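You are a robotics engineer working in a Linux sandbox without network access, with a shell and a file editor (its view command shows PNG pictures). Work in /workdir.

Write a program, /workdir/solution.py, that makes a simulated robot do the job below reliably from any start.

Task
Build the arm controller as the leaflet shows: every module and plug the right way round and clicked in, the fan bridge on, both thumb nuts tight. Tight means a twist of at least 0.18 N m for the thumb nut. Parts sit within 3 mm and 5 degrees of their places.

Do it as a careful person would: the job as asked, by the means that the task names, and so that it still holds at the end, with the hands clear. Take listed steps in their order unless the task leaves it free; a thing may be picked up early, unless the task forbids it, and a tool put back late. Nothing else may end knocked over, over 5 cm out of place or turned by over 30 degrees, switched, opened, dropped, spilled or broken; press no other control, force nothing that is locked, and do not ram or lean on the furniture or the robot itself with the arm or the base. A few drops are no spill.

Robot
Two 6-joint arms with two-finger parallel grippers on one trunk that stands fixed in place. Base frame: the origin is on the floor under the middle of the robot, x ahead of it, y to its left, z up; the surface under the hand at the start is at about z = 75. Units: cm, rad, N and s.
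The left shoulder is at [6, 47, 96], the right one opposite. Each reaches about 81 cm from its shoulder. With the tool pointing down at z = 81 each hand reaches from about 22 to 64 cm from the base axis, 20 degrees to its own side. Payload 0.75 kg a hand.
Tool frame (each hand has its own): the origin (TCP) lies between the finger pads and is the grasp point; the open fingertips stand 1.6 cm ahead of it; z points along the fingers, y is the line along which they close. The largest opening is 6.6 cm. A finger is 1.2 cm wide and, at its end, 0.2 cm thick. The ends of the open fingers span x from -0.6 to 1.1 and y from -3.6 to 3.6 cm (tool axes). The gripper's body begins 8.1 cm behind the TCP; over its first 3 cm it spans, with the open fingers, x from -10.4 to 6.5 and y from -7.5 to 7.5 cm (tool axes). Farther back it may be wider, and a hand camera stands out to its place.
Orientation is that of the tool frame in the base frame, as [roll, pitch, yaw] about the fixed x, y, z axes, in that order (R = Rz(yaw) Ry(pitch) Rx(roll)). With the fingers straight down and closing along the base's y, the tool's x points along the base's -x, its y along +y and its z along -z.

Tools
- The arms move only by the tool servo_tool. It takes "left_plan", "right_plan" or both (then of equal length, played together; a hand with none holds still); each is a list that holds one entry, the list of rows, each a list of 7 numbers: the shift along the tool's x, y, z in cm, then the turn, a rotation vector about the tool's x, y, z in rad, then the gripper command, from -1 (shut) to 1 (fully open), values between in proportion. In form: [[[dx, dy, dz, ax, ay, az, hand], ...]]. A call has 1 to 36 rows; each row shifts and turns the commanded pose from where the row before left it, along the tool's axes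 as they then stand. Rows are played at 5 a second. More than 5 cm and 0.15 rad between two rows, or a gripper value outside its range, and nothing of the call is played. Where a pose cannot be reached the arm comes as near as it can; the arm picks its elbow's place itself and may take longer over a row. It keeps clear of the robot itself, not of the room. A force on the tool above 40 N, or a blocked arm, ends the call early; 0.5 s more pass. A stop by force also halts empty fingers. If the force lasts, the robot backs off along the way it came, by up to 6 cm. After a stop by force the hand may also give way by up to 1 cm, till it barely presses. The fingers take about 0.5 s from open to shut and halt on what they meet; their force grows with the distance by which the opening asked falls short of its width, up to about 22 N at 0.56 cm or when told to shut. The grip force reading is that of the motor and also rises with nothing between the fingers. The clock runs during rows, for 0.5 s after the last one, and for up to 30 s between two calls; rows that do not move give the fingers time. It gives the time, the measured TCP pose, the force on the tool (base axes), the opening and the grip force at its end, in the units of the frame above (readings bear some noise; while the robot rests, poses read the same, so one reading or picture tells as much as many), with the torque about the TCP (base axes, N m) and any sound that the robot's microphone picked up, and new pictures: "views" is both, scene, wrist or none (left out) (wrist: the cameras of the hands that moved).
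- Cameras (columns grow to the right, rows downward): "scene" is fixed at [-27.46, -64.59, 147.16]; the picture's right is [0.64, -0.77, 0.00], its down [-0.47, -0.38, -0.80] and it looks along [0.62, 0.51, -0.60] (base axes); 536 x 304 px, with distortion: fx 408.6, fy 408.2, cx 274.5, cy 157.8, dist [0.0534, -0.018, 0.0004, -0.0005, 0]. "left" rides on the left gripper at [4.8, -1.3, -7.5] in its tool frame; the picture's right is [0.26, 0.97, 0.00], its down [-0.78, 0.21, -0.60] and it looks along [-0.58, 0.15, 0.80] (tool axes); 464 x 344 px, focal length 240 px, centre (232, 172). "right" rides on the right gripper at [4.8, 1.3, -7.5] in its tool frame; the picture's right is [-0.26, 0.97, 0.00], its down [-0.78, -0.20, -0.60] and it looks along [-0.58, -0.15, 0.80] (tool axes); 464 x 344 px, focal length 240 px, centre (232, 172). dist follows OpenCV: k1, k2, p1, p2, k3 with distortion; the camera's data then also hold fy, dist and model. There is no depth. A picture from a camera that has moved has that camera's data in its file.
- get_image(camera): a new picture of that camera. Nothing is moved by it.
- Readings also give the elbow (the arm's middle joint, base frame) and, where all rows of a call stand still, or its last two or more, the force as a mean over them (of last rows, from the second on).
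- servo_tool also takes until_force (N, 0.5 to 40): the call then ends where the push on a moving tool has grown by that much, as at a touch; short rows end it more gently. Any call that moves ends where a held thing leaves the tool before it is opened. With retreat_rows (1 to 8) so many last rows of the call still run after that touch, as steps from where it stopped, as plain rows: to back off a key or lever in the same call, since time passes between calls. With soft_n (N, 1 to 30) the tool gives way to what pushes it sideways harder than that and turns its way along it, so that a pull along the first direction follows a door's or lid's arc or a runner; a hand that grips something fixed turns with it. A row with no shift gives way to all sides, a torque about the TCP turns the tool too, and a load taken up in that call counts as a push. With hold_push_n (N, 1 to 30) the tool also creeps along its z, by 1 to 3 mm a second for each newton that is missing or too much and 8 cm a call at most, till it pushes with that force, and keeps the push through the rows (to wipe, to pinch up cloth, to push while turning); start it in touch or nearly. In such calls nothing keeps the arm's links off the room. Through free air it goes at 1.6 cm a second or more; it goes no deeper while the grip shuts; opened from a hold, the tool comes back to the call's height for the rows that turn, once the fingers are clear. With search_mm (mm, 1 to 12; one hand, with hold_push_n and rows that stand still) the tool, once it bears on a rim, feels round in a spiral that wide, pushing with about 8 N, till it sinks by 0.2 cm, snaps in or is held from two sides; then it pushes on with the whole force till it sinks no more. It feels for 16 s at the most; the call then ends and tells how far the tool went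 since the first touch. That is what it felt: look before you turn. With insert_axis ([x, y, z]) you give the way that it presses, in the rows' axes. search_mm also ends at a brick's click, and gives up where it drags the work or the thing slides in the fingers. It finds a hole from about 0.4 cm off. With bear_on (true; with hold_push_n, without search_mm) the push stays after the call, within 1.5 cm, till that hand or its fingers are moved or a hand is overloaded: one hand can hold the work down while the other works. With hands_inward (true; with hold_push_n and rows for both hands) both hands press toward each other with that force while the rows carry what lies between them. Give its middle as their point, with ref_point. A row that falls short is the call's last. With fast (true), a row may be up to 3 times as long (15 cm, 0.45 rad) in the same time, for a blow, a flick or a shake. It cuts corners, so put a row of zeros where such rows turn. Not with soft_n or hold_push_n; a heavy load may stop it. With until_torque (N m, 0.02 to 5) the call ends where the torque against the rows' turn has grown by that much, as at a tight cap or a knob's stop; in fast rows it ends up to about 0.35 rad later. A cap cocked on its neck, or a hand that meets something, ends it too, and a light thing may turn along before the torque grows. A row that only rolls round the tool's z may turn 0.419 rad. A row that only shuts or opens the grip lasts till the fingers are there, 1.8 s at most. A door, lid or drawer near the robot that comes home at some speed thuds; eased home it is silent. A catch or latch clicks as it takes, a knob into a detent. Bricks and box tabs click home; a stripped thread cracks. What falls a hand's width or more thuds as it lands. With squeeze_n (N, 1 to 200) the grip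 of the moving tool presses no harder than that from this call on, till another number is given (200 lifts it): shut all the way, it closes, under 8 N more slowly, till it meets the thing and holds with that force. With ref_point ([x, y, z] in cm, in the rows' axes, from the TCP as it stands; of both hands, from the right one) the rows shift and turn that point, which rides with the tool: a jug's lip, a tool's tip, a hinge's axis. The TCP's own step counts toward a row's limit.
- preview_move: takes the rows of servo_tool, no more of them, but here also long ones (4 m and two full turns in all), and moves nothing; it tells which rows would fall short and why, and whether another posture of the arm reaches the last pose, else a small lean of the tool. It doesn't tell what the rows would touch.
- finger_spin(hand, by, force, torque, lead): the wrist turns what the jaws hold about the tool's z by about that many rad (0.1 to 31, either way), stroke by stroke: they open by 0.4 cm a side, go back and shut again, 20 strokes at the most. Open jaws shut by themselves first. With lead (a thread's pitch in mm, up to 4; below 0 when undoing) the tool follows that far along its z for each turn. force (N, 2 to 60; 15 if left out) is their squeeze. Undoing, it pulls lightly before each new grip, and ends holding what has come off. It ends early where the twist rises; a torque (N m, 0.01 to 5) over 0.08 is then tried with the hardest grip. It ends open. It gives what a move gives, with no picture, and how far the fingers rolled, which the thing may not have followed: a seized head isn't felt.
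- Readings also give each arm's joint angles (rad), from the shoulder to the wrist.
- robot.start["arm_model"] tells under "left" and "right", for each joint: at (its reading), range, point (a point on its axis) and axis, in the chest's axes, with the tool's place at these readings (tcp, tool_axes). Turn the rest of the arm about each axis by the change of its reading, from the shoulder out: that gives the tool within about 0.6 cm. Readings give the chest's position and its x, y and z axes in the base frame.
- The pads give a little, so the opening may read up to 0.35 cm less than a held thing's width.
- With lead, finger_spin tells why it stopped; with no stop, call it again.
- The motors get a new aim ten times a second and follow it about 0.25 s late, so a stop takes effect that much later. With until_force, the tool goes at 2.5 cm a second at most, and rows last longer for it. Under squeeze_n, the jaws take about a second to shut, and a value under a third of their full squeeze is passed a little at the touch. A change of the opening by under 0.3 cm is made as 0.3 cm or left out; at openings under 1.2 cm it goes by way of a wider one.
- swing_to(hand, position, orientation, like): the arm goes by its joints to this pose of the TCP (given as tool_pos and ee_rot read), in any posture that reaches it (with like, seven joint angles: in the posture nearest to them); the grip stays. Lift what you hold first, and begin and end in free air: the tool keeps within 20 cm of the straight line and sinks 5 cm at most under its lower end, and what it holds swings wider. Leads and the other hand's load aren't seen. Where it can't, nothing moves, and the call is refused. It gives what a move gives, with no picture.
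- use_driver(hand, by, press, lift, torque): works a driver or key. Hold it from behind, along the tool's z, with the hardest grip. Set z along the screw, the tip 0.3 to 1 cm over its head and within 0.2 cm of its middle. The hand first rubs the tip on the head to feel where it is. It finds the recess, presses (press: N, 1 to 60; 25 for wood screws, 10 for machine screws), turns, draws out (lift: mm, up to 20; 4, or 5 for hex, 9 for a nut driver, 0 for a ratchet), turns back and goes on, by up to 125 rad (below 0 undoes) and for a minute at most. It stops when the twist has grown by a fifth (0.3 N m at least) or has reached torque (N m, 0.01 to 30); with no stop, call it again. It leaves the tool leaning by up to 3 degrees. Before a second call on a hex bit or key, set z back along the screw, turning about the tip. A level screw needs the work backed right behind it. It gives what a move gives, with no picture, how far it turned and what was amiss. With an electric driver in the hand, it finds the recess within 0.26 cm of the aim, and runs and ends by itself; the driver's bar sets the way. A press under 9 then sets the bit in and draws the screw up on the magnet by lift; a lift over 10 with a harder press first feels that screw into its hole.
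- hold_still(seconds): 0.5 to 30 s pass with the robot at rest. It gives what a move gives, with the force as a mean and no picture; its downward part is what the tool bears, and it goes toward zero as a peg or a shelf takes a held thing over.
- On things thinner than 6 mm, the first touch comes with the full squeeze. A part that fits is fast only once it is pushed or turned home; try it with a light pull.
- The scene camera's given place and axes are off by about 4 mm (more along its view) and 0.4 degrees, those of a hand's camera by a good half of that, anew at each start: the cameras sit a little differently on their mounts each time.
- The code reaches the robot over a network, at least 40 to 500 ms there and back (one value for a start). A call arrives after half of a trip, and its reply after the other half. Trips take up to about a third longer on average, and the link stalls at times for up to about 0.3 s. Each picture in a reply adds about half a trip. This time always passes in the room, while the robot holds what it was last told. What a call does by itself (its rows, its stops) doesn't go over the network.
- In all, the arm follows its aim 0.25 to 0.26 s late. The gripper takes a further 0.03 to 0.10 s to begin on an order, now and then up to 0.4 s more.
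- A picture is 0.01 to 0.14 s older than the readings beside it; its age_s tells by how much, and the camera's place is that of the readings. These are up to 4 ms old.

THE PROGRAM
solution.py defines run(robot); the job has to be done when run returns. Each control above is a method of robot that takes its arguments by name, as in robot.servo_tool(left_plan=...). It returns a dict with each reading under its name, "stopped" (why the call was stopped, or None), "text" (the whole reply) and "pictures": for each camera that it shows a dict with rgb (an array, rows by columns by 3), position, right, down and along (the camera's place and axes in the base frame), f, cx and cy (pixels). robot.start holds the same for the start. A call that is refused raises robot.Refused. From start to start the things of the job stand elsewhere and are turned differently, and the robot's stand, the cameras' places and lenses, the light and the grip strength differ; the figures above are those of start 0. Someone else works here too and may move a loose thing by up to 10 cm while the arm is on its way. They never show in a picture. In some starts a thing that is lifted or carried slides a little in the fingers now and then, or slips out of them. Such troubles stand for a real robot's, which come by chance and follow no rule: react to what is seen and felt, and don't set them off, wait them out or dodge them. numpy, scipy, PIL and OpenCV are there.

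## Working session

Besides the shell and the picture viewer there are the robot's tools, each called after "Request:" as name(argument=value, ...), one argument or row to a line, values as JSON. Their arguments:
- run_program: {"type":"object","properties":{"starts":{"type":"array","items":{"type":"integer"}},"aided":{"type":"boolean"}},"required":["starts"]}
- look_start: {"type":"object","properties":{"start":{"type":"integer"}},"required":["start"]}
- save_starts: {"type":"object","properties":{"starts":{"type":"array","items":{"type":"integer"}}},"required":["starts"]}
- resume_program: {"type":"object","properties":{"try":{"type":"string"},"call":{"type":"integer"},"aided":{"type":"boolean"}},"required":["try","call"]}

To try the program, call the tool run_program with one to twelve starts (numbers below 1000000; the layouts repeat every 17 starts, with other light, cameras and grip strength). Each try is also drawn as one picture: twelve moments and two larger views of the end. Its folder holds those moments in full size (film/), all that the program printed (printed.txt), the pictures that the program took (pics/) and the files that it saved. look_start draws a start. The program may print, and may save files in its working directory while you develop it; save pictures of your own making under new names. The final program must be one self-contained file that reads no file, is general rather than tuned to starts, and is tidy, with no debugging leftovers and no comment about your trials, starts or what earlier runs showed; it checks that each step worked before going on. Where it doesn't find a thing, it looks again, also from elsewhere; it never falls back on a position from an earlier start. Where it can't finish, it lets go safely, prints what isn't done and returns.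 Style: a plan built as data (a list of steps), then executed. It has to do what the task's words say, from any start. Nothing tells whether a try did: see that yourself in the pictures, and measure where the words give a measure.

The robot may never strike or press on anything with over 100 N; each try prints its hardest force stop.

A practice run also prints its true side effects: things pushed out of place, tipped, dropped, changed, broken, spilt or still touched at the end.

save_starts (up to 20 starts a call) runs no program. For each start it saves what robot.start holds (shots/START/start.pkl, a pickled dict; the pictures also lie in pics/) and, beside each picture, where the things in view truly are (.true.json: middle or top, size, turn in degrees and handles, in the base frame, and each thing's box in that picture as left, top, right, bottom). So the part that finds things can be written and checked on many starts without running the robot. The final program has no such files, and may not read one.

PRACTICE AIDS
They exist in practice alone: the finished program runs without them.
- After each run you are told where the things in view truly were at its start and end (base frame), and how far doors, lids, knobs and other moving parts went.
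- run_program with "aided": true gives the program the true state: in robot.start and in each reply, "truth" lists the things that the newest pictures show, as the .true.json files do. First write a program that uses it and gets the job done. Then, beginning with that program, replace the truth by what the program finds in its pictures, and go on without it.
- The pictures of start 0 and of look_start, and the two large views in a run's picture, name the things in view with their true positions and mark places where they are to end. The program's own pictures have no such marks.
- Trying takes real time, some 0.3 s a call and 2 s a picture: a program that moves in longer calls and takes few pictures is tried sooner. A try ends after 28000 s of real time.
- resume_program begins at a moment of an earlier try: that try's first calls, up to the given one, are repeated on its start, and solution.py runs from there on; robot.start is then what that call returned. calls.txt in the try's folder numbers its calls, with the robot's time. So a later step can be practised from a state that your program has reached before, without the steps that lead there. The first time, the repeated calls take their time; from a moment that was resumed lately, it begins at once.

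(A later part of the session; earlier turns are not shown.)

```bash
cd /workdir; cat src/d_vision.py src/e_kin.py
```

```text
# ---------------------------------------------------------------- vision: draw the models, compare, correct

SOFTNESS = 0.65


def blur(image, sigma):
    return cv2.GaussianBlur(image, (0, 0), sigma, borderType=cv2.BORDER_REPLICATE)


def grow(mask, radius):
    return cv2.dilate(mask.astype(np.uint8), np.ones((2 * radius + 1,) * 2, np.uint8)) > 0


def sample(image, pixels):
    pixels = np.ascontiguousarray(pixels[:, None], np.float32)
    return cv2.remap(image, pixels, None, cv2.INTER_CUBIC, borderMode=cv2.BORDER_REPLICATE)[:, 0]


class Body:
    def __init__(self, shape, pose):
        self.shape, self.pose = shape, pose


class View:
    """A picture of a hand camera with the pose that the camera is believed to have had."""

    def __init__(self, picture, pose):
        self.image = picture['rgb'].astype(np.float32)
        self.focal, self.centre = picture['f'], np.array([picture['cx'], picture['cy']]) - 0.5
        self.size = np.array(self.image.shape[1::-1])
        self.pose = pose

    def project(self, points):
        local = apply(inverse(self.pose), points)
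        return self.focal * local[..., :2] / np.maximum(local[..., 2:], 0.5) + self.centre

    def rays(self, pixels):
        flat = (np.asarray(pixels, float) - self.centre) / self.focal
        return np.concatenate([flat, np.ones_like(flat[..., :1])], -1) @ self.pose[:3, :3].T

    def on_plane(self, pixels, height):
        rays = self.rays(pixels)
        return self.pose[:3, 3] + rays * (height - self.pose[2, 3]) / np.minimum(rays[..., 2:], -1e-3)

    def window(self, bodies, margin):
        """The part of the picture round these bodies, as (low corner, high corner); None if out of sight."""
        pixels = np.vstack([self.project(apply(body.pose, body.shape.points)) for body in bodies])
        low = np.maximum(pixels.min(0) - margin, 0).astype(int)
        high = np.minimum(pixels.max(0) + margin, self.size).astype(int)
        return (low, high) if (high - low).min() > margin + 4 else None

    def crop(self, window):
        (u0, v0), (u1, v1) = window
        return self.image[v0:v1, u0:u1]


class Drawing:
    """The bodies as a view would show them in a window, finer than its pixels."""

    def __init__(self, view, bodies, window, fine=2):
        low, high = window
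        self.window, self.fine = window, fine
        self.width, self.height = high - low
        xs, ys = (((np.arange(n * fine) + 0.5) / fine - 0.5 + low[i] - view.centre[i]).astype(np.float32)
                  / np.float32(view.focal) for i, n in enumerate(high - low))
        near = np.zeros((len(ys), len(xs)), np.float32)
        label = np.zeros(near.shape, np.int16)
        shades, self.owners = [np.zeros((1, 3))], [None]
        for body in bodies:
            self._draw(body.shape, inverse(view.pose) @ body.pose, len(self.owners), xs, ys, near, label)
            shades.append(body.shape.shades)
            self.owners += [body] * len(body.shape.shades)
        self.shades = np.vstack(shades).astype(np.float32)
        count = self.width * self.height
        cells = label.reshape(self.height, fine, self.width, fine).transpose(0, 2, 1, 3).reshape(count, -1)
        self.cover = sparse.csr_matrix((np.full(cells.size, fine ** -2, np.float32), cells.ravel(),
                                        np.arange(count + 1) * fine ** 2), shape=(count, len(self.shades)))
        self.known = (cells.min(1) > 0).reshape(self.height, self.width)
        self.label, self.near = label[fine // 2::fine, fine // 2::fine], near[fine // 2::fine, fine // 2::fine]

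    @staticmethod
    def _draw(shape, pose, first, xs, ys, near, label):
        points, normals = apply(pose, shape.points), shape.normals @ pose[:3, :3].T
        offsets = (normals * points[shape.anchors]).sum(1)
        flat = points[:, :2] / np.maximum(points[:, 2:], 1e-3)
        columns, rows = np.searchsorted(xs, flat[:, 0]), np.searchsorted(ys, flat[:, 1])
        for face in np.flatnonzero(offsets < -1e-3):
            ring = shape.faces[face]
            c0, c1, r0, r1 = columns[ring].min(), columns[ring].max(), rows[ring].min(), rows[ring].max()
            if c0 == c1 or r0 == r1:
                continue
            x, y = xs[c0:c1], ys[r0:r1, None]
            p, q = points[ring].T, points[np.roll(ring, 1)].T
            a, b, c = p[1] * q[2] - p[2] * q[1], p[2] * q[0] - p[0] * q[2], p[0] * q[1] - p[1] * q[0]
            limits = (-(b * y + c) / np.where(a == 0, 1e-12, a)).astype(np.float32)
            inside = ((x >= limits[:, a >= 0].max(1, keepdims=True, initial=-9))
                      & (x <= limits[:, a < 0].min(1, keepdims=True, initial=9)))
            slope = (normals[face] / offsets[face]).astype(np.float32)
            nearness = slope[0] * x + (slope[1] * y + slope[2])
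            inside &= nearness > near[r0:r1, c0:c1]
            np.copyto(near[r0:r1, c0:c1], nearness, where=inside)
            label[r0:r1, c0:c1][inside] = first + shape.shade_of[face] if shape.shade_of[face] >= 0 else 0

    def mask(self, bodies):
        return np.array([any(owner is body for body in bodies) for owner in self.owners])[self.label]

    def paint(self, shades):
        return (self.cover @ shades).reshape(self.height, self.width, 3)

    def best_shades(self, image, softness, stiffness):
        """The shades that best explain the image, held near the usual ones by stiffness."""
        usable = (~grow(~self.known, 2)).astype(np.float32)[..., None]
        areas = (self.cover.T @ usable.ravel())[:, None]
        gain = ((image * usable).sum((0, 1)) + 1) / ((self.paint(self.shades) * usable).sum((0, 1)) + 1)
        usual = self.shades * np.clip(gain, 0.5, 1.8).astype(np.float32)
        shades = usual.copy()
        for _ in range(8):
            rest = blur((image - blur(self.paint(shades), softness)) * usable, softness)
            shades += 1.4 * (self.cover.T @ rest.reshape(-1, 3) + stiffness * (usual - shades)) / (areas + stiffness)
        return shades


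def edge_band(image, sigma):
    return blur(image, sigma) - blur(image, 2 * sigma + 1.5)


def align(view, bodies, movers, origin, doubt, scales=(2.0, 1.2, 0.7, 0.7)):
    """Move the movers as one rigid thing so that their drawing lies on the picture.

    The motion is counted along and about the axes of origin; doubt is the covariance expected of those six.
    Returns the motion, the covariance that is left and how well the edges agree (0 to 1).
    """
    spread, total = np.linalg.cholesky(doubt + 1e-12 * np.eye(6)), np.zeros(6)
    starts = [body.pose for body in movers]
    motion, covariance, agreement = np.eye(4), doubt, 0.0
    for scale in scales:
        window = view.window(movers, int(6 + 4 * scale))
        if window is None:
            break
        drawing = Drawing(view, bodies, window, 2 if scale > 1 or np.prod(window[1] - window[0]) > 30000 else 3)
        image = view.crop(window)
        model = blur(drawing.paint(drawing.best_shades(image, SOFTNESS, 6.0 * scale ** 3)), SOFTNESS)
        hidden = grow(~drawing.known, 2)
        model[hidden] = image[hidden]
        seen, wanted = edge_band(image, scale), edge_band(model, scale)
        slopes = np.stack([cv2.Scharr(wanted, -1, 1, 0), cv2.Scharr(wanted, -1, 0, 1)], -1) / 32
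        strength = blur((slopes ** 2).sum((2, 3)), scale + 0.5)
        reach = int(1.5 + scale)
        kernel = np.ones((2 * reach + 1,) * 2, np.uint8)
        own = drawing.mask(movers)
        own_near = cv2.dilate(drawing.near * own, kernel)
        chosen = ((own_near > cv2.dilate(drawing.near * ~own, kernel)) & ~grow(hidden, int(scale))
                  & (strength > (1.5 / scale) ** 2))
        chosen[:2], chosen[-2:], chosen[:, :2], chosen[:, -2:] = False, False, False, False
        rows, columns = np.nonzero(chosen)
        if len(rows) < 40:
            agreement = 0.0
            break
        stride = len(rows) // 12000 + 1
        rows, columns = rows[::stride], columns[::stride]
        pixels = np.c_[columns, rows] + window[0]
        points = view.pose[:3, 3] + view.rays(pixels) / own_near[rows, columns, None]
        points = apply(inverse(motion @ origin), points)

        def where(vector):
            return view.project(apply(origin @ from_vector(vector), points)) - window[0]

        here = where(total)
        flow = np.stack([(where(total + 1e-4 * step) - here) * 1e4 for step in np.eye(6)], -1) @ spread
        noise = np.sqrt((1.5 / scale) ** 2 + (0.35 * scale) ** 2 * strength[rows, columns])[:, None]
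        jacobian = (slopes[rows, columns] @ flow / noise[..., None]).reshape(-1, 6)
        wanted = wanted[rows, columns] / noise
        for _ in range(8):
            found = sample(seen, where(total)) / noise
            errors = found - wanted
            weights = np.repeat(1 / (1 + (errors ** 2).sum(1) / 3), 3) * stride / (250 * scale)
            covariance = np.linalg.inv(jacobian.T @ (jacobian * weights[:, None]) + np.eye(6))
            total -= spread @ covariance @ (jacobian.T @ (weights * errors.ravel()) + np.linalg.solve(spread, total))
        covariance = spread @ covariance @ spread.T
        found = np.clip(found, -4, 4)
        agreement = float((found * wanted).sum() / (norm(found) * norm(wanted) + 1e-9))
        motion = origin @ from_vector(total) @ inverse(origin)
        for body, start in zip(movers, starts):
            body.pose = motion @ start
    return motion, covariance, agreement


def slide(view, bodies, movers, reach, scale=1.2):
    """The shift in pixels, up to reach, at which the movers' drawing best matches the picture, and the match."""
    window = view.window(movers, 6)
    if window is None:
        return np.zeros(2), 0.0
    drawing = Drawing(view, bodies, window, 1)
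    mask = (grow(drawing.mask(movers), 3) & ~grow(~drawing.known, 2)).astype(np.float32)
    if mask.sum() < 60:
        return np.zeros(2), 0.0
    known = drawing.known.astype(np.float32)[..., None]
    model = drawing.paint(drawing.shades)
    model = np.where(known > 0, model, blur(model * known, 3) / (blur(known, 3)[..., None] + 1e-3))

    def band(image):
        root = np.sqrt(image + 8)
        return blur(root, scale) - blur(root, 4 * scale)

    (u0, v0), (u1, v1) = window
    area = np.pad(band(view.image), ((reach, reach), (reach, reach), (0, 0)))[v0:v1 + 2 * reach, u0:u1 + 2 * reach]
    model = band(model) * mask[..., None]
    energy = cv2.matchTemplate((area ** 2).sum(2), mask, cv2.TM_CCORR)
    match = cv2.matchTemplate(area, model, cv2.TM_CCORR) / np.sqrt((energy + 0.02 * mask.sum()) * (model ** 2).sum() + 1e-6)
    _, best, _, place = cv2.minMaxLoc(match)
    return np.array(place, float) - reach, best



def spreads(*values):
    return np.diag(np.square(values))


def camera_offset(views):
    """How far a camera lies from its given place on the hand, by the fingers' outlines in (view, opening) pairs."""
    offset = np.zeros(3)
    greys = [blur(view.image.mean(2), 0.7) for view, _ in views]
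    for reach in (22, 16, 10, 6, 3, 2):
        steps = np.arange(-reach, reach + 0.1, 0.25)
        slopes, gaps = [], []
        for (view, opening), grey in zip(views, greys):
            for side in (-1, 1):
                edges = (FINGER_EDGES + (0, opening / 2, 0)) * (1, side, 1) - offset
                inside = view.project(edges.mean((0, 1)))
                for edge, count in zip(edges, (5, 24, 24)):
                    points = np.linspace(*edge, count)
                    pixels = view.project(points)
                    normal = (pixels[-1] - pixels[0])[::-1] * (-1, 1)
                    normal *= np.sign(normal @ (pixels[0] - inside)) / norm(normal)
                    line = (pixels[:, None] + steps[:, None] * normal).reshape(-1, 2)
                    rise = 4 * np.gradient(sample(grey, line).reshape(count, -1), axis=1)
                    rise *= sample(grey, line - 2 * normal).reshape(count, -1) < 75
                    clear = rise.max(1) > 10
                    gaps.append(steps[rise.argmax(1)][clear])
                    slopes.append(np.stack([(view.project(points - 0.01 * axis) - pixels) @ normal / 0.01
                                            for axis in np.eye(3)], 1)[clear])
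        slopes, gaps, change = np.vstack(slopes), np.concatenate(gaps), np.zeros(3)
        for _ in range(10):
            weighted = slopes.T / np.sqrt(1 + ((gaps - slopes @ change) / 0.5) ** 2)
            change = np.linalg.solve(weighted @ slopes + 4 * np.eye(3), weighted @ gaps - 4 * offset)
        offset += change
    return offset


# ---------------------------------------------------------------- arm geometry

SHOULDER = {'left': np.array([6.0, 47.0, 96.0]), 'right': np.array([6.0, -47.0, 96.0])}
UPPER_ARM, FOREARM, HAND, ELBOW_SET = np.hypot(30.0, 6.0), 30.0, 19.97, np.arctan2(6.0, 30.0)
LOWEST_ANGLES = np.array([-1.19, 0.07, 0.52, -2.9, 0.3, -2.9])
HIGHEST_ANGLES = np.array([1.19, 2.0, 2.6, 2.9, 2.15, 2.9])
JOINT_STIFFNESS = np.array([43.0, 265.0, 227.0, 10.0, 37.0, 10.0])         # N m per rad
POINTING_DOWN = turn(y=np.pi)


def about_y(angle):
    c, s = np.cos(angle), np.sin(angle)
    return np.array([[c, 0, s], [0, 1, 0], [-s, 0, c]])


def about_z(angle):
    c, s = np.cos(angle), np.sin(angle)
    return np.array([[c, -s, 0], [s, c, 0], [0, 0, 1]])


def tool_pose(hand, q):
    upper, fore = q[1] + ELBOW_SET, q[1] + q[2]
    wrist = [UPPER_ARM * np.sin(upper) + FOREARM * np.sin(fore), 0, UPPER_ARM * np.cos(upper) + FOREARM * np.cos(fore)]
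    axes = about_z(q[0]) @ about_y(fore) @ about_z(q[3]) @ about_y(q[4]) @ about_z(q[5])
    return frame(SHOULDER[hand] + about_z(q[0]) @ wrist + HAND * axes[:, 2], axes)


def joint_angles(hand, pose):
    """The six angles for a tool pose; beyond its reach, the arm is stretched toward it."""
    x, y, z = pose[:3, 3] - HAND * pose[:3, 2] - SHOULDER[hand]
    cosine = (x * x + y * y + z * z - UPPER_ARM ** 2 - FOREARM ** 2) / (2 * UPPER_ARM * FOREARM)
    bend, waist = np.arccos(np.clip(cosine, -1, 1)), np.arctan2(y, x)
    upper = np.arctan2(np.hypot(x, y), z) - np.arctan2(FOREARM * np.sin(bend), UPPER_ARM + FOREARM * np.cos(bend))
    m = (about_z(waist) @ about_y(upper + bend)).T @ pose[:3, :3]
    return np.array([waist, upper - ELBOW_SET, bend + ELBOW_SET, np.arctan2(m[1, 2], m[0, 2]),
                     np.arccos(np.clip(m[2, 2], -1, 1)), np.arctan2(m[2, 1], -m[2, 0])])


def path(hand, start, goal, stride, straight=True):
    """Poses from start to goal, close enough for rows of servo_tool; the tool turns as the joints lead it."""
    q0, q1 = joint_angles(hand, start), joint_angles(hand, goal)
    count = 1
    while True:
        poses = [tool_pose(hand, q) for q in np.linspace(q0, q1, count + 1)]
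        if straight:
            poses = [frame(point, pose[:3, :3]) for point, pose in zip(np.linspace(start[:3, 3], goal[:3, 3], count + 1), poses)]
        rows = rows_along(poses)
        excess = max(np.linalg.norm(rows[:, :3], axis=1).max() / stride, np.linalg.norm(rows[:, 3:], axis=1).max() / 0.14)
        if excess <= 1:
            return poses
        count = int(count * excess) + 1


def rows_along(poses):
    return np.array([to_vector(inverse(a) @ b) for a, b in zip(poses, poses[1:])])
```

```bash
cd /workdir; cat src/f_arm.py; cat dev.py; cat lib.py m.py
```

```text
# ---------------------------------------------------------------- arms that learn where they truly are

FULL_OPENING = 6.6
TOUCH = 7.0                                       # N; the joints' friction alone reads less
FAULT_DOUBT = spreads(*[0.025] * 6, 0.01, 0.01, 0.15, 0.15, 0.5, *[0.08] * 3, *[0.005] * 3)
PLAY = spreads(0.07, 0.07, 0.05, 0.004, 0.004, 0.003)


class Setback(Exception):
    """Something did not go as planned; the step is taken up again from what can be seen."""


class Calibration:
    """A Kalman filter over the faults of both arms and the board's x, y and heading.

    An arm's faults are its joints' offsets, the sag of two joints, its stand's place and its camera's seat.
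    """

    FAULTS = {'left': slice(3, 20), 'right': slice(20, 37)}

    def __init__(self):
        self.state = np.zeros(37)
        self.doubt = block_diag(spreads(4, 4, 0.2), FAULT_DOUBT, FAULT_DOUBT)

    def board_pose(self, state):
        return shift(state[0], state[1], TABLE + TRAY_FLOOR) @ turn(z=state[2])

    def true_pose(self, hand, read, state):
        faults, q = state[self.FAULTS[hand]], joint_angles(hand, read)
        lever = norm((read[:3, 3] - SHOULDER[hand])[:2]) / 50 - 1
        q += faults[:6] + (0, faults[6] * lever, faults[7] * np.cos(q[1] + q[2]), 0, 0, 0)
        return shift(*faults[8:11]) @ tool_pose(hand, q) @ from_vector(faults[11:])

    def on_board(self, arm, state):
        return inverse(self.board_pose(state)) @ self.true_pose(arm.name, arm.read, state)

    def expected_error(self, arm):
        """Covariance of the tool's pose on the board, in the tool's axes, and how that pose depends on the state."""
        back = inverse(self.on_board(arm, self.state))
        slopes = np.stack([to_vector(back @ self.on_board(arm, self.state + 1e-5 * step)) * 1e5
                           for step in np.eye(len(self.state))], 1)
        return slopes @ self.doubt @ slopes.T + PLAY, slopes

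    def learn(self, arm, seen, doubt_left):
        """Take in that a picture shows the tool at this pose on the board."""
        expected, slopes = self.expected_error(arm)
        gain = self.doubt @ slopes.T @ np.linalg.inv(expected)
        self.state = self.state + gain @ to_vector(inverse(self.on_board(arm, self.state)) @ seen)
        self.doubt = self.doubt + gain @ (doubt_left - expected) @ gain.T
        self.doubt[3:, 3:] += 2e-4 * block_diag(FAULT_DOUBT, FAULT_DOUBT)
        arm.slack = inverse(self.on_board(arm, self.state)) @ seen

    def board_was_touched(self):
        self.doubt[:3, :3] += spreads(0.2, 0.2, 0.015)


class Arm:
    def __init__(self, robot, name, calibration):
        self.robot, self.name, self.calibration = robot, name, calibration
        self.slack, self.load, self.clicked = np.eye(4), None, False
        self.note(robot.start)
        self.opening, self.aim = self.width, self.read
        picture = robot.start['pictures'][name]
        axes = Rotation.from_matrix(np.stack([picture['right'], picture['down'], picture['along']], 1)).as_matrix()
        self.mount = inverse(self.read) @ frame(picture['position'], axes)
        self.mount = shift(*camera_offset([(View(picture, self.mount), self.width)])) @ self.mount

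    def note(self, reply):
        self.read = frame(reply[f'{self.name}_tool_pos'], Rotation.from_euler('xyz', reply[f'{self.name}_ee_rot']).as_matrix())
        self.width = reply[f'{self.name}_width']
        self.force = np.array(reply.get(f'{self.name}_mean force', reply[f'{self.name}_ft_force']))
        self.twist = reply[f'{self.name}_ft_torque'][2]
        self.clicked |= any(line.startswith('heard') and ('snap' in line or 'click' in line)
                            for line in reply['text'].splitlines())

    @property
    def pose(self):
        return self.calibration.true_pose(self.name, self.read, self.calibration.state) @ self.slack

    @property
    def angles(self):
        return joint_angles(self.name, self.read)

    def reading_at(self, goal, rounds=4):
        read = goal
        for _ in range(rounds):
            read = read @ inverse(self.calibration.true_pose(self.name, read, self.calibration.state) @ self.slack) @ goal
        return read

    def angles_at(self, goal):
        """The joints' angles for a true pose; None if it is out of reach."""
        q = joint_angles(self.name, goal) - self.calibration.state[Calibration.FAULTS[self.name]][:6]
        return q if (LOWEST_ANGLES < q).all() and (q < HIGHEST_ANGLES).all() else None

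    def fingers(self):
        return [Body(FINGERS[side], self.pose @ shift(y=side * self.width / 2)) for side in (-1, 1)]

    def picture(self):
        self.slack = np.eye(4)
        return View(self.robot.get_image(camera=self.name)['pictures'][self.name], self.pose @ self.mount)

    def play(self, rows, **options):
        """Play rows with the jaws as last ordered; returns why they were stopped, if they were."""
        grip = float(np.clip(2 * self.opening / FULL_OPENING - 1, -1, 1))
        for first in range(0, len(rows), 36):
            plan = [[*map(float, row), grip] for row in rows[first:first + 36]]
            reply = self.robot.servo_tool(**{f'{self.name}_plan': [plan]}, **options)
            self.note(reply)
            if self.load and self.width < 0.4:
                raise Setback(f'the {self.load.name} slipped out of the fingers')
            if reply['stopped']:
                self.aim = self.read
                return reply['stopped']
        return None

    def move(self, *goals, stride=3.0, straight=True):
        """Move through free air by way of these true poses."""
        aims = [self.read] + [self.reading_at(goal) for goal in goals]
        rows = [row for a, b in zip(aims, aims[1:])
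                for row in [*rows_along(path(self.name, a, b, stride, straight)), np.zeros(6)]]
        stopped = self.play(rows, **({'until_force': 15.0} if stride < 0.6 else {}))
        self.aim = self.read
        if stopped:
            raise Setback(f'the {self.name} arm was stopped: {stopped}')

    def nudge(self, motion, still=1):
        """Add a small motion, in the tool's axes, to the command, which then may lie beyond what the tool touches."""
        self.aim = self.aim @ motion
        count = int(norm(motion[:3, 3]) / 0.4) + 1
        return self.play([to_vector(motion) / count] * count + [np.zeros(6)] * still)

    def relax(self):
        """Take back all that the command lies beyond the tool."""
        self.nudge(inverse(self.aim) @ self.read, still=2)

    def lean(self, force):
        """Add this force to the tool's push, by giving each joint the lead that its share of it takes."""
        q, here = self.angles, self.read[:3, 3]
        levers = np.array([tool_pose(self.name, q + 1e-4 * step)[:3, 3] - tool_pose(self.name, q)[:3, 3] for step in np.eye(6)]) * 100
        return self.nudge(inverse(tool_pose(self.name, q)) @ tool_pose(self.name, q + levers @ force / JOINT_STIFFNESS), still=2)

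    def jaws(self, opening):
        self.opening = min(opening, FULL_OPENING)
        self.play(np.zeros((3, 6)))

    def rise(self, height):
        """Go straight up; the shoulder's friction may take a second go."""
        goal = shift(z=height) @ self.pose
        for _ in range(3):
            if goal[2, 3] - self.pose[2, 3] < 0.3 * min(height, 2.0):
                break
            self.move(shift(z=0.6) @ goal, stride=2.0)

    def ease(self, goal, points, gate, depth, tolerance=0.055):
        """Sink onto goal in small steps, with these points of the tool centred before they pass the height gate.

        It ends at a touch, a click or depth under goal. Returns the height that is left over goal.
        """
        targets = apply(goal, points)
        for _ in range(45):
            errors = targets - apply(self.pose, points)
            error, yaw = errors.mean(0), heading(goal @ inverse(self.pose))
            height, centred = -error[2], np.linalg.norm(errors[:, :2], axis=1).max() < tolerance
            through = height < gate - 0.15
            if self.clicked or self.force[2] > TOUCH or (height < 0.07 - depth and (centred or through)):
                break
            sink = np.clip(height + depth, 0, 0.2) if centred or through else np.clip(height - gate - 0.2, 0, 0.25)
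            error, yaw = (error * 0, 0) if through else (0.7 * np.clip(error, -0.4, 0.4), 0.6 * yaw)
            self.nudge(inverse(self.pose) @ frame(self.pose[:3, 3] + (*error[:2], -sink), about_z(yaw) @ self.pose[:3, :3]))
        return float((apply(self.pose, points) - targets)[:, 2].mean())

    def roll(self, angle, point, advance=0.0, **options):
        """Turn about the line along the tool's z through point, and follow that line by advance."""
        count = int(abs(angle) / 0.14) + 1
        stopped = self.play([[0, 0, advance / count, 0, 0, angle / count]] * count, ref_point=[*map(float, point)], **options)
        if not stopped:
            self.aim = self.aim @ shift(*point) @ turn(z=angle) @ shift(*-np.array(point)) @ shift(z=advance)
        return stopped
from lib import *
import pickle,time
def overlay(v,bodies,window=None,z=3,gamma=0.7):
    if window is None: window=(np.array([0,0]),v.size)
    im=cv2.resize((255*(v.crop(window)/255.)**gamma).astype(np.uint8),None,fx=z,fy=z,interpolation=cv2.INTER_CUBIC)
    w=View.__new__(View); w.__dict__.update(v.__dict__); w.focal=v.focal*z; w.centre=(v.centre+.5)*z-.5
    D=Drawing(w,bodies,(window[0]*z,window[1]*z),1); L=np.where(D.near>0,D.label,-1)
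    e=np.zeros(L.shape,bool); e[1:]|=L[1:]!=L[:-1]; e[:,1:]|=L[:,1:]!=L[:,:-1]
    im[e]=(im[e]*0.45+np.array([255,0,255])*0.55).astype(np.uint8)
    return im
def extra(r): return [l for l in r['text'].split('\n') if not l.startswith(('left_','right_','chest','time')) and 'joints allow' not in l]
def vec(T): v=to_vector(T); return np.r_[v[:3]*10,np.degrees(v[3:])]
COL=dict(red=(160,35,35),yellow=(185,150,35),white=(175,175,180))
REL=dict(board=(0,0),tray=(2.8,0),bridge=(10.5,0),processor=(8.8,18),regulator=(9.8,-14),relay=(9.8,-21),red=(2.3,13.5),yellow=(2.3,20.5),white=(-4.2,13.5),plug=(-4.7,-13.5),plug2=(-4.7,-20.5),nut=(2.5,-13.5),nut2=(2.5,-20.5))
def mk(n): return driver_shape(COL[n]) if n in COL else globals()[n.rstrip('2')+'_shape']()
SEAT=dict(processor='processor',regulator='regulator',relay='relay',red='BASE',yellow='LIFT',white='GRIP',plug='inner terminal',plug2='outer terminal')
def grip(point,yaw=0,tilt=0): return shift(*point)@turn(z=np.radians(yaw))@POINTING_DOWN@turn(y=np.radians(tilt))@shift(*-FINGERTIP)
class X:
    def __init__(s,robot,bx,by):
        s.robot=robot; s.S={n:Body(mk(n),shift(bx+x,by+y,75.0 if n=='tray' else 75.4)) for n,(x,y) in REL.items()}
        s.arms={h:Arm(robot,h) for h in ('left','right')}; s.held={}; s.seated=[]; s.n=0; s.log=[]
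    def save(s,f):
        r=s.robot; s.robot=None
        for a in s.arms.values(): a.robot=None
        pickle.dump(s,open(f,'wb')); s.robot=r
        for a in s.arms.values(): a.robot=r
    @staticmethod
    def load(robot,f):
        s=pickle.load(open(f,'rb')); s.robot=robot; s.log=[]
        for a in s.arms.values(): a.robot=robot; a.note(robot.start)
        return s
    def bodies(s,a):
        for h,(n,T) in s.held.items(): s.S[n].pose=s.arms[h].pose@T
        return list(s.S.values())+a.fingers()
    def look(s,a,reach=0,tag=''):
        v=a.picture(); B=s.bodies(a); mv=[s.S['board']]+[s.S[n] for n in s.seated]; keep=[b.pose for b in mv]; o=a.pose; M0=np.eye(4)
        if reach:
            px,sc=slide(v,B,mv,reach,2.0); M0=v.pose@turn(-px[1]/240,px[0]/240,0)@inverse(v.pose)
            for b in mv: b.pose=M0@b.pose
        M,C,ag=align(v,B,mv,o,a.doubt()[0],(3,2,1.2,.7,.7) if reach else (2,1.2,.7,.7))
        for b,k in zip(mv,keep): b.pose=k
        seen=inverse(M@M0)@o
        print('look',a.name,tag,'agree %.2f'%ag,'corr',vec(inverse(o)@seen),'sd',np.sqrt(np.diag(C))*[10,10,10,57,57,57])
        if ag>0.35: a.learn(seen,C)
        v.pose=a.pose@a.mount; s.n+=1; v.tag='%02d_%s'%(s.n,tag); s.log.append((v,a.name,a.read,a.mount,a.width,{n:b.pose for n,b in s.S.items()},dict(s.held)))
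        return v
    def shot(s,a,v): cv2.imwrite(v.tag+'.png',overlay(v,s.bodies(a),z=2)[...,::-1])
    def part(s,a,v,n,doubt=spreads(.3,.3,.05,.003,.003,.1)):
        b=s.S[n]; o=b.pose@shift(z=1.2); M,C,ag=align(v,s.bodies(a),[b],o,doubt)
        print('  part',n,'agree %.2f'%ag,'moved',vec(inverse(o)@M@o),'sd',np.sqrt(np.diag(C))*[10,10,10,57,57,57])
    def inhand(s,a,v,doubt=spreads(.15,.1,.07,.02,.05,.03)):
        n,T=s.held[a.name]; B=s.bodies(a); b=s.S[n]; o=a.pose@shift(*FINGERTIP); M,C,ag=align(v,B,[b],o,doubt)
        s.held[a.name]=(n,inverse(a.pose)@b.pose)
        print('  inhand',n,'agree %.2f'%ag,'moved',vec(inverse(o)@M@o),'sd',np.sqrt(np.diag(C))*[10,10,10,57,57,57])
    def settle(s,a,goal,tol=0.06,ztol=0.15,n=5):
        for i in range(n):
            e=a.pose[:3,3]-goal[:3,3]
            if norm(e[:2])<tol and abs(e[2])<ztol: break
            a.move(goal,stride=1)
        print('  settled',i,(a.pose[:3,3]-goal[:3,3])*10,vec(inverse(goal)@a.pose)[3:])
    def say(s,a,t=''):
        r=a.reply; print(' ',t,'pos',a.pose[:3,3],'F',r[a.name+'_ft_force'],r.get(a.name+'_mean force'),'T',r[a.name+'_ft_torque'],'w',a.width,'g',r[a.name+'_grasp_force'],r['stopped'],extra(r))
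    def pick(s,a,n,G,width):
        S=s.S; print('== pick',n); a.opening=min(6.6,width+1.6)
        up=shift(z=max(0,86.5-a.pose[2,3]))@a.pose
        a.move(up,shift(z=9)@S[n].pose@G); a.move(shift(z=2.5)@S[n].pose@G); v=s.look(a,0,n+'_above'); s.part(a,v,n)
        a.move(shift(z=1.2)@S[n].pose@G,stride=1); a.move(shift(z=0.5)@S[n].pose@G,stride=1); v=s.look(a,0,n+'_near'); s.part(a,v,n); s.shot(a,v)
        s.settle(a,S[n].pose@G,0.1,0.08); before=inverse(a.pose)@S[n].pose
        a.jaws(0); s.say(a,'shut')
        s.held[a.name]=(n,inverse(a.pose)@S[n].pose); print('  in hand vs plan',vec(G@before),vec(G@s.held[a.name][1]))
        a.move(shift(z=9)@a.pose); v=s.look(a,0,n+'_up'); s.inhand(a,v); s.shot(a,v); print('  in hand vs plan',vec(G@s.held[a.name][1]))
    def hover(s,a,xy,zs):
        n=s.held[a.name][0]
        s.at=at=lambda z,dx=0,dy=0: s.S['board'].pose@shift(xy[0]+dx,xy[1]+dy,z)@inverse(s.held[a.name][1])
        a.move(at(9.5),at(zs+2)); v=s.look(a,0,n+'_over'); s.inhand(a,v)
        a.move(at(zs+1),stride=1); a.move(at(zs+0.5),stride=1); v=s.look(a,0,n+'_hover'); s.inhand(a,v); s.shot(a,v)
        s.xy=xy; del s.at
        return at
    def rel(s,a,n=None):
        n=n or s.held[a.name][0]; s.bodies(a); return vec(inverse(s.S['board'].pose@shift(*s.xy,0))@s.S[n].pose)
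    def release(s,a):
        n=s.held[a.name][0]; s.bodies(a)
        a.jaws(a.width+0.9); s.say(a,'open'); del s.held[a.name]; a.move(shift(z=3)@a.pose); v=s.look(a,0,n+'_left'); s.part(a,v,n,spreads(.1,.1,.2,.03,.03,.03)); s.shot(a,v)
        print('  final',s.rel(a,n))
from scipy.optimize import least_squares
def frozen(a,p):
    q=joint_angles(a.name,a.read); f=lambda d: tool_pose(a.name,q+np.r_[d,0,0,0])
    return f(least_squares(lambda d:f(d)[:3,3]-p,np.zeros(3)).x)
def go(a,*aims,stride=1.0,still=1,**o):
    aims=[a.read]+list(aims)
    return a.play(np.vstack([path_rows(a.name,p,q,stride) for p,q in zip(aims,aims[1:])]+[np.zeros((still,6))]),**o)
def qq(a): return joint_angles(a.name,a.read)*1000
def jac(h,q):
    T=tool_pose(h,q); J=[]
    for d in np.eye(6):
        U=tool_pose(h,q+1e-5*d); J.append(np.r_[(U[:3,3]-T[:3,3])/100,Rotation.from_matrix(U[:3,:3]@T[:3,:3].T).as_rotvec()]*1e5)
    return np.array(J).T
def wrench(a):
    r=a.reply; f=[k for k in r if k.startswith(a.name) and 'mean' in k]
    return np.r_[r[f[0]] if f else r[a.name+'_ft_force'],r[a.name+'_ft_torque']]
def dq_move(a,dq,still=2,**o):
    q=joint_angles(a.name,a.read); return go(a,tool_pose(a.name,q+dq),still=still,**o)
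KQ=np.array([43,265,227,10,37,10.])
def nudge(a,change,still=1,**o):
    q=joint_angles(a.name,a.read); J=jac(a.name,q)[:3,:3]*100
    return dq_move(a,np.r_[np.linalg.solve(J,change),0,0,0],still,**o)
def lean(a,F,still=2,**o):
    q=joint_angles(a.name,a.read); dq=jac(a.name,q)[:3].T@np.array(F,float)/KQ
    q1=q+dq; n=max(1,int(norm(F)/4)); P=[tool_pose(a.name,q+k*dq) for k in np.linspace(0,1,n+1)]
    return a.play([to_vector(inverse(p)@r) for p,r in zip(P,P[1:])]+[np.zeros(6)]*still,**o)
def descend(x,a,off,zrim,zend,verbose=False,tol=0.05):
    owed=0
    for k in range(40):
        e=x.rel(a)[:3]/10-(*off,0)
        if e[2]<zend or owed>0.7: break
        dz=-0.15 if norm(e[:2])<tol or e[2]<zrim+0.05 else np.clip(zrim+0.15-e[2],-0.2,0.0)
        nudge(a,[-e[0],-e[1],dz]); moved=x.rel(a)[2]/10-e[2]; owed=max(0,owed-dz+moved) if moved>-0.05 else 0
        if verbose: print('   ',k,'%.2f'%dz,x.rel(a),'owed %.2f'%owed,a.reply[a.name+'_ft_force'],extra(a.reply))
    return k
import glob
for _f in sorted(glob.glob('/workdir/src/[a-y]_*.py')): exec(compile(open(_f).read(),_f,'exec'))
np.set_printoptions(precision=2,suppress=True,linewidth=200)
import sys,cv2,glob
from mont import mont
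# m.py out cols crop(x0,y0,x1,y1|-) scale files...
out,cols,crop,scale=sys.argv[1:5]; fs=sys.argv[5:]
ims=[cv2.imread(f)[...,::-1] for f in fs]
if crop!='-':
    x0,y0,x1,y1=map(int,crop.split(',')); ims=[i[y0:y1,x0:x1] for i in ims]
mont(ims,int(cols),out,float(scale),[f.split('/')[-1][:-4] for f in fs])
```

```bash
cd /workdir; cat solution.py; cat old/src/e_*.py old/src/f_*.py; ls runs; ls shots/105 shots/105/pics; cat shots/105/pics/*scene*.true.json | head -c 3000
```

```text
import sys; sys.path.insert(0,'/workdir')
from dev import *
def run(robot):
    A={h:Arm(robot,h) for h in ('left','right')}; rng=np.random.default_rng(2); res={}
    park=lambda h: tool_pose(h,np.array([0.35*(1 if h=='right' else -1),0.1,1.3,0,1.6,0]))
    for h,c in (('left',[30,14,88]),('left',[42,4,88]),('right',[35,-3,88])):
      a=A[h]; o=A['left' if h=='right' else 'right']; go(o,park(o.name),stride=3); print(o.read[:3,3],o.reply[o.name+'_joint angles'])
      for trial in range(6):
        for mode,gain in (('frozen',1),('frozen',0.6),('pure',1),('pure',0.6)):
            goal=shift(*(c+rng.normal(size=3)*[1,1,0]))@turn(z=rng.normal()*0.2)@POINTING_DOWN
            go(a,shift(rng.normal()*2,rng.normal()*2,5)@goal,stride=3); go(a,shift(z=2)@goal,stride=2); go(a,shift(z=0.9)@goal,stride=0.5)
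            P=[]
            for k in range(30):
                e=goal[:3,3]-a.read[:3,3]; z=-e[2]; P.append(-e); yaw=heading(goal@inverse(a.read))
                if z<-0.1: break
                dz=-0.2 if norm(e[:2])<0.055 else np.clip(0.2-z,-0.25,0)
                d=np.r_[gain*e[:2],dz]
                if mode=='pure': go(a,frame(a.read[:3,3]+d,about_z(0.6*yaw)@a.read[:3,:3]))
                else:
                    J=jac(h,joint_angles(h,a.read))[np.ix_([0,1,2,5],[0,1,2,5])]; dq=np.zeros(6); dq[[0,1,2,5]]=np.linalg.solve(J,np.r_[d/100,0.6*yaw]); dq_move(a,dq,1)
            P=np.array(P); t=np.clip(P[-2,2]/(P[-2,2]-P[-1,2]),0,1); i=np.argmax(P[:,2]<0); t=P[i-1,2]/(P[i-1,2]-P[i,2]); x=P[i-1]*(1-t)+P[i]*t
            res.setdefault((mode,gain),[]).append((norm(x[:2])*10,k,abs(yaw)*57.3,P[-1,2]*10,norm(to_vector(inverse(goal)@a.read)[3:5])*57.3))
    for k,v in res.items():
        v=np.array(v); print(k,'cross',np.sort(v[:,0]).round(1),'steps',v[:,1].mean().round(1),v[:,1].max(),'yaw',v[:,2].mean().round(2),'z',v[:,3].mean().round(1),v[:,3].min().round(1),'tilt',v[:,4].mean().round(2))


# ---------------------------------------------------------------- arm geometry

SHOULDER = {'left': np.array([6.0, 47.0, 96.0]), 'right': np.array([6.0, -47.0, 96.0])}
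UPPER_ARM, FOREARM, HAND, ELBOW_SET = np.hypot(30.0, 6.0), 30.0, 19.97, np.arctan2(6.0, 30.0)
POINTING_DOWN = turn(y=np.pi)


def about_y(angle):
    c, s = np.cos(angle), np.sin(angle)
    return np.array([[c, 0, s], [0, 1, 0], [-s, 0, c]])


def about_z(angle):
    c, s = np.cos(angle), np.sin(angle)
    return np.array([[c, -s, 0], [s, c, 0], [0, 0, 1]])


def tool_pose(hand, q):
    upper, fore = q[1] + ELBOW_SET, q[1] + q[2]
    wrist = [UPPER_ARM * np.sin(upper) + FOREARM * np.sin(fore), 0, UPPER_ARM * np.cos(upper) + FOREARM * np.cos(fore)]
    axes = about_z(q[0]) @ about_y(fore) @ about_z(q[3]) @ about_y(q[4]) @ about_z(q[5])
    return frame(SHOULDER[hand] + about_z(q[0]) @ wrist + HAND * axes[:, 2], axes)


def joint_angles(hand, pose):
    """The six angles for a tool pose; beyond its reach, the arm is stretched toward it."""
    x, y, z = pose[:3, 3] - HAND * pose[:3, 2] - SHOULDER[hand]
    cosine = (x * x + y * y + z * z - UPPER_ARM ** 2 - FOREARM ** 2) / (2 * UPPER_ARM * FOREARM)
    bend, waist = np.arccos(np.clip(cosine, -1, 1)), np.arctan2(y, x)
    upper = np.arctan2(np.hypot(x, y), z) - np.arctan2(FOREARM * np.sin(bend), UPPER_ARM + FOREARM * np.cos(bend))
    m = (about_z(waist) @ about_y(upper + bend)).T @ pose[:3, :3]
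    return np.array([waist, upper - ELBOW_SET, bend + ELBOW_SET, np.arctan2(m[1, 2], m[0, 2]),
                     np.arccos(np.clip(m[2, 2], -1, 1)), np.arctan2(m[2, 1], -m[2, 0])])


def path_rows(hand, start, goal, stride):
    """Rows of servo_tool, less the gripper's value, for a straight path; the tool turns as the joints lead it."""
    q0, q1 = joint_angles(hand, start), joint_angles(hand, goal)
    count = max(1, int(np.ceil(norm(goal[:3, 3] - start[:3, 3]) / stride)))
    while True:
        poses = [frame(start[:3, 3] + k * (goal[:3, 3] - start[:3, 3]), tool_pose(hand, q0 + k * (q1 - q0))[:3, :3])
                 for k in np.linspace(0, 1, count + 1)]
        rows = np.array([to_vector(inverse(a) @ b) for a, b in zip(poses, poses[1:])])
        largest = np.linalg.norm(rows[:, 3:], axis=1).max()
        if largest < 0.13:
            return rows
        count = int(count * largest / 0.13) + 1


# ---------------------------------------------------------------- an arm that learns where it truly is

FULL_OPENING = 6.6
WORK_MIDDLE = np.array([35.0, 0.0, 75.0])
FAULT_DOUBT = spreads(*[0.025] * 6, 0.01, 0.01, 1.0, 1.0, 0.4, 0.03, *[0.08] * 3, *[0.005] * 3)
PLAY = spreads(0.07, 0.07, 0.05, 0.004, 0.004, 0.003)


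class Arm:
    """Its faults are the joints' offsets, the sag of two of them, the stand's place and the camera's seat."""

    def __init__(self, robot, name):
        self.robot, self.name = robot, name
        self.note(robot.start)
        self.faults, self.fault_doubt, self.slack = np.zeros(len(FAULT_DOUBT)), FAULT_DOUBT.copy(), np.eye(4)
        picture = robot.start['pictures'][name]
        axes = Rotation.from_matrix(np.stack([picture['right'], picture['down'], picture['along']], 1)).as_matrix()
        self.mount = inverse(self.read) @ frame(picture['position'], axes)
        self.mount = shift(*camera_offset([(View(picture, self.mount), self.width)])) @ self.mount
        self.opening = self.width

    def note(self, reply):
        self.reply = reply
        self.read = frame(reply[f'{self.name}_tool_pos'], Rotation.from_euler('xyz', reply[f'{self.name}_ee_rot']).as_matrix())
        self.width = reply[f'{self.name}_width']
        return reply

    def model(self, read, faults):
        q = joint_angles(self.name, read)
        lever = norm((read[:3, 3] - SHOULDER[self.name])[:2]) / 50 - 1
        q += faults[:6] + (0, faults[6] * lever, faults[7] * np.cos(q[1] + q[2]), 0, 0, 0)
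        stand = shift(*(WORK_MIDDLE + faults[8:11])) @ turn(z=faults[11]) @ shift(*-WORK_MIDDLE)
        return stand @ tool_pose(self.name, q) @ from_vector(faults[12:])

    @property
    def pose(self):
        return self.model(self.read, self.faults) @ self.slack

    def reading_at(self, goal):
        read = goal
        for _ in range(4):
            read = read @ inverse(self.model(read, self.faults) @ self.slack) @ goal
        return read

    def doubt(self):
        """Covariance of the tool's true pose along and about its own axes, and how it depends on the faults."""
        back = inverse(self.model(self.read, self.faults))
        slopes = np.stack([to_vector(back @ self.model(self.read, self.faults + 1e-5 * step)) * 1e5
                           for step in np.eye(len(self.faults))], 1)
        return slopes @ self.fault_doubt @ slopes.T + PLAY, slopes

    def learn(self, seen, doubt_left):
        """Take in that a picture shows the tool at this pose."""
        doubt, slopes = self.doubt()
        gain = self.fault_doubt @ slopes.T @ np.linalg.inv(doubt)
        self.faults = self.faults + gain @ to_vector(inverse(self.model(self.read, self.faults)) @ seen)
        self.fault_doubt = self.fault_doubt + gain @ (doubt_left - doubt) @ gain.T + 2e-4 * FAULT_DOUBT
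        self.slack = inverse(self.model(self.read, self.faults)) @ seen

    def fingers(self):
        return [Body(FINGERS[side], self.pose @ shift(y=side * self.width / 2)) for side in (-1, 1)]

    def picture(self):
        reply = self.robot.get_image(camera=self.name)
        self.slack = np.eye(4)
        return View(reply['pictures'][self.name], self.pose @ self.mount)

    def play(self, rows, **options):
        grip = 2 * self.opening / FULL_OPENING - 1
        rows = [[*map(float, row), float(np.clip(grip, -1, 1))] for row in rows]
        for first in range(0, len(rows), 36):
            if self.note(self.robot.servo_tool(**{f'{self.name}_plan': [rows[first:first + 36]]}, **options))['stopped']:
                break
        return self.reply

    def wait(self, rows=1, **options):
        return self.play(np.zeros((rows, 6)), **options)

    def move(self, *goals, stride=3.0, **options):
        aims = [self.read] + [self.reading_at(goal) for goal in goals]
        rows = [path_rows(self.name, a, b, stride) for a, b in zip(aims, aims[1:])]
        return self.play(np.vstack(rows + [np.zeros(6)]), **options)

    def jaws(self, opening, **options):
        self.opening = opening
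        return self.wait(3, **options)
002_start0
004_start105
005_start105
006_start105
007_start105
008_start105
009_start105
010_start105
011_start105
012_start105
013_start105
014_start105
015_start105
016_start105
017_start105
018_start105
019_start105
020_start105
021_start105
shots/105:
pics
start.pkl

shots/105/pics:
000_left.json
000_left.png
000_left.true.json
000_right.json
000_right.png
000_right.true.json
000_scene.json
000_scene.png
000_scene.true.json
{"time_s": 0.0, "things": [{"name": "fan bridge", "centre": [43.2, 5.0, 76.2], "size": [18.0, 4.4, 1.6], "yaw": -90.0, "tilt": 0, "foot_top_z": [75.4, 77.0], "box": [223, 121, 279, 155]}, {"name": "processor module", "centre": [41.5, 23.0, 76.3], "size": [5.2, 2.4, 1.9], "yaw": -90.0, "tilt": 0, "foot_top_z": [75.4, 77.3], "box": [192, 109, 210, 122]}, {"name": "regulator module", "centre": [42.5, -9.0, 76.4], "size": [3.4, 2.2, 1.9], "yaw": -90.0, "tilt": 0, "foot_top_z": [75.4, 77.3], "box": [281, 151, 295, 163]}, {"name": "relay", "centre": [42.5, -16.0, 76.6], "size": [2.0, 1.6, 2.4], "yaw": -90.0, "tilt": 0, "foot_top_z": [75.4, 77.8], "box": [305, 161, 314, 172]}, {"name": "driver module", "centre": [35.0, 18.5, 76.5], "size": [1.8, 2.2, 2.2], "yaw": -90.0, "tilt": 0, "foot_top_z": [75.4, 77.6], "box": [193, 126, 203, 137]}, {"name": "driver module", "centre": [35.0, 25.5, 76.5], "size": [1.8, 2.2, 2.2], "yaw": -90.0, "tilt": 0, "foot_top_z": [75.4, 77.6], "box": [175, 117, 185, 127]}, {"name": "driver module", "centre": [28.5, 18.5, 76.5], "size": [1.8, 2.2, 2.2], "yaw": -90.0, "tilt": 0, "foot_top_z": [75.4, 77.6], "box": [178, 140, 187, 150]}, {"name": "terminal plug", "centre": [28.0, -8.5, 76.5], "size": [2.2, 1.4, 2.2], "yaw": -90.0, "tilt": 0, "foot_top_z": [75.4, 77.6], "box": [251, 182, 261, 193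]}, {"name": "terminal plug", "centre": [28.0, -15.5, 76.5], "size": [2.2, 1.4, 2.2], "yaw": -90.0, "tilt": 0, "foot_top_z": [75.4, 77.6], "box": [273, 195, 283, 206]}, {"name": "thumb nut", "centre": [35.2, -8.5, 76.1], "size": [2.6, 2.6, 1.4], "yaw": -90.0, "tilt": 0, "foot_top_z": [75.4, 76.8], "box": [267, 168, 277, 177]}, {"name": "thumb nut", "centre": [35.2, -15.5, 76.1], "size": [2.6, 2.6, 1.4], "yaw": -90.0, "tilt": 0, "foot_top_z": [75.4, 76.8], "box": [288, 178, 298, 188]}, {"name": "controller board", "centre": [32.7, 5.0, 78.4], "size": [18.4, 12.0, 6.0], "yaw": -90.0, "tilt": 0, "foot_top_z": [75.4, 81.4], "box": [189, 130, 266, 186]}, {"name": "antistatic work tray", "centre": [35.5, 5.0, 75.5], "size": [50.0, 21.0, 1.0], "yaw": -90.0, "tilt": 0, "foot_top_z": [75.0, 76.0], "box": [147, 101, 327, 219]}, {"name": "motor power cord", "centre": [56.3, 24.2, 75.8], "corners": [[64.7, 41.8, 80.3], [64.7, 41.8, 80.3], [51.1, 9.3, 75.2], [55.1, 6.0, 76.2]], "top_z": 80.3, "box": [203, 50, 271, 118]}, {"name": "barrel power plug", "centre": [57.0, 4.7, 76.1], "size": [1.0, 1.0, 4.2], "yaw": -124.0, "tilt": 88, "foot_top_z": [75.5, 76.7], "box": [271, 109, 282, 113]}, {"name": "controller leaflet", "centre": [43.9, -44.9, 88.3], "size": [42.0, 19.3, 26.5], "yaw": -99.0, "tilt": 0, "foot_top_z": [75.0, 101.5], "box": [321, 87, 557, 302]}]}
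```

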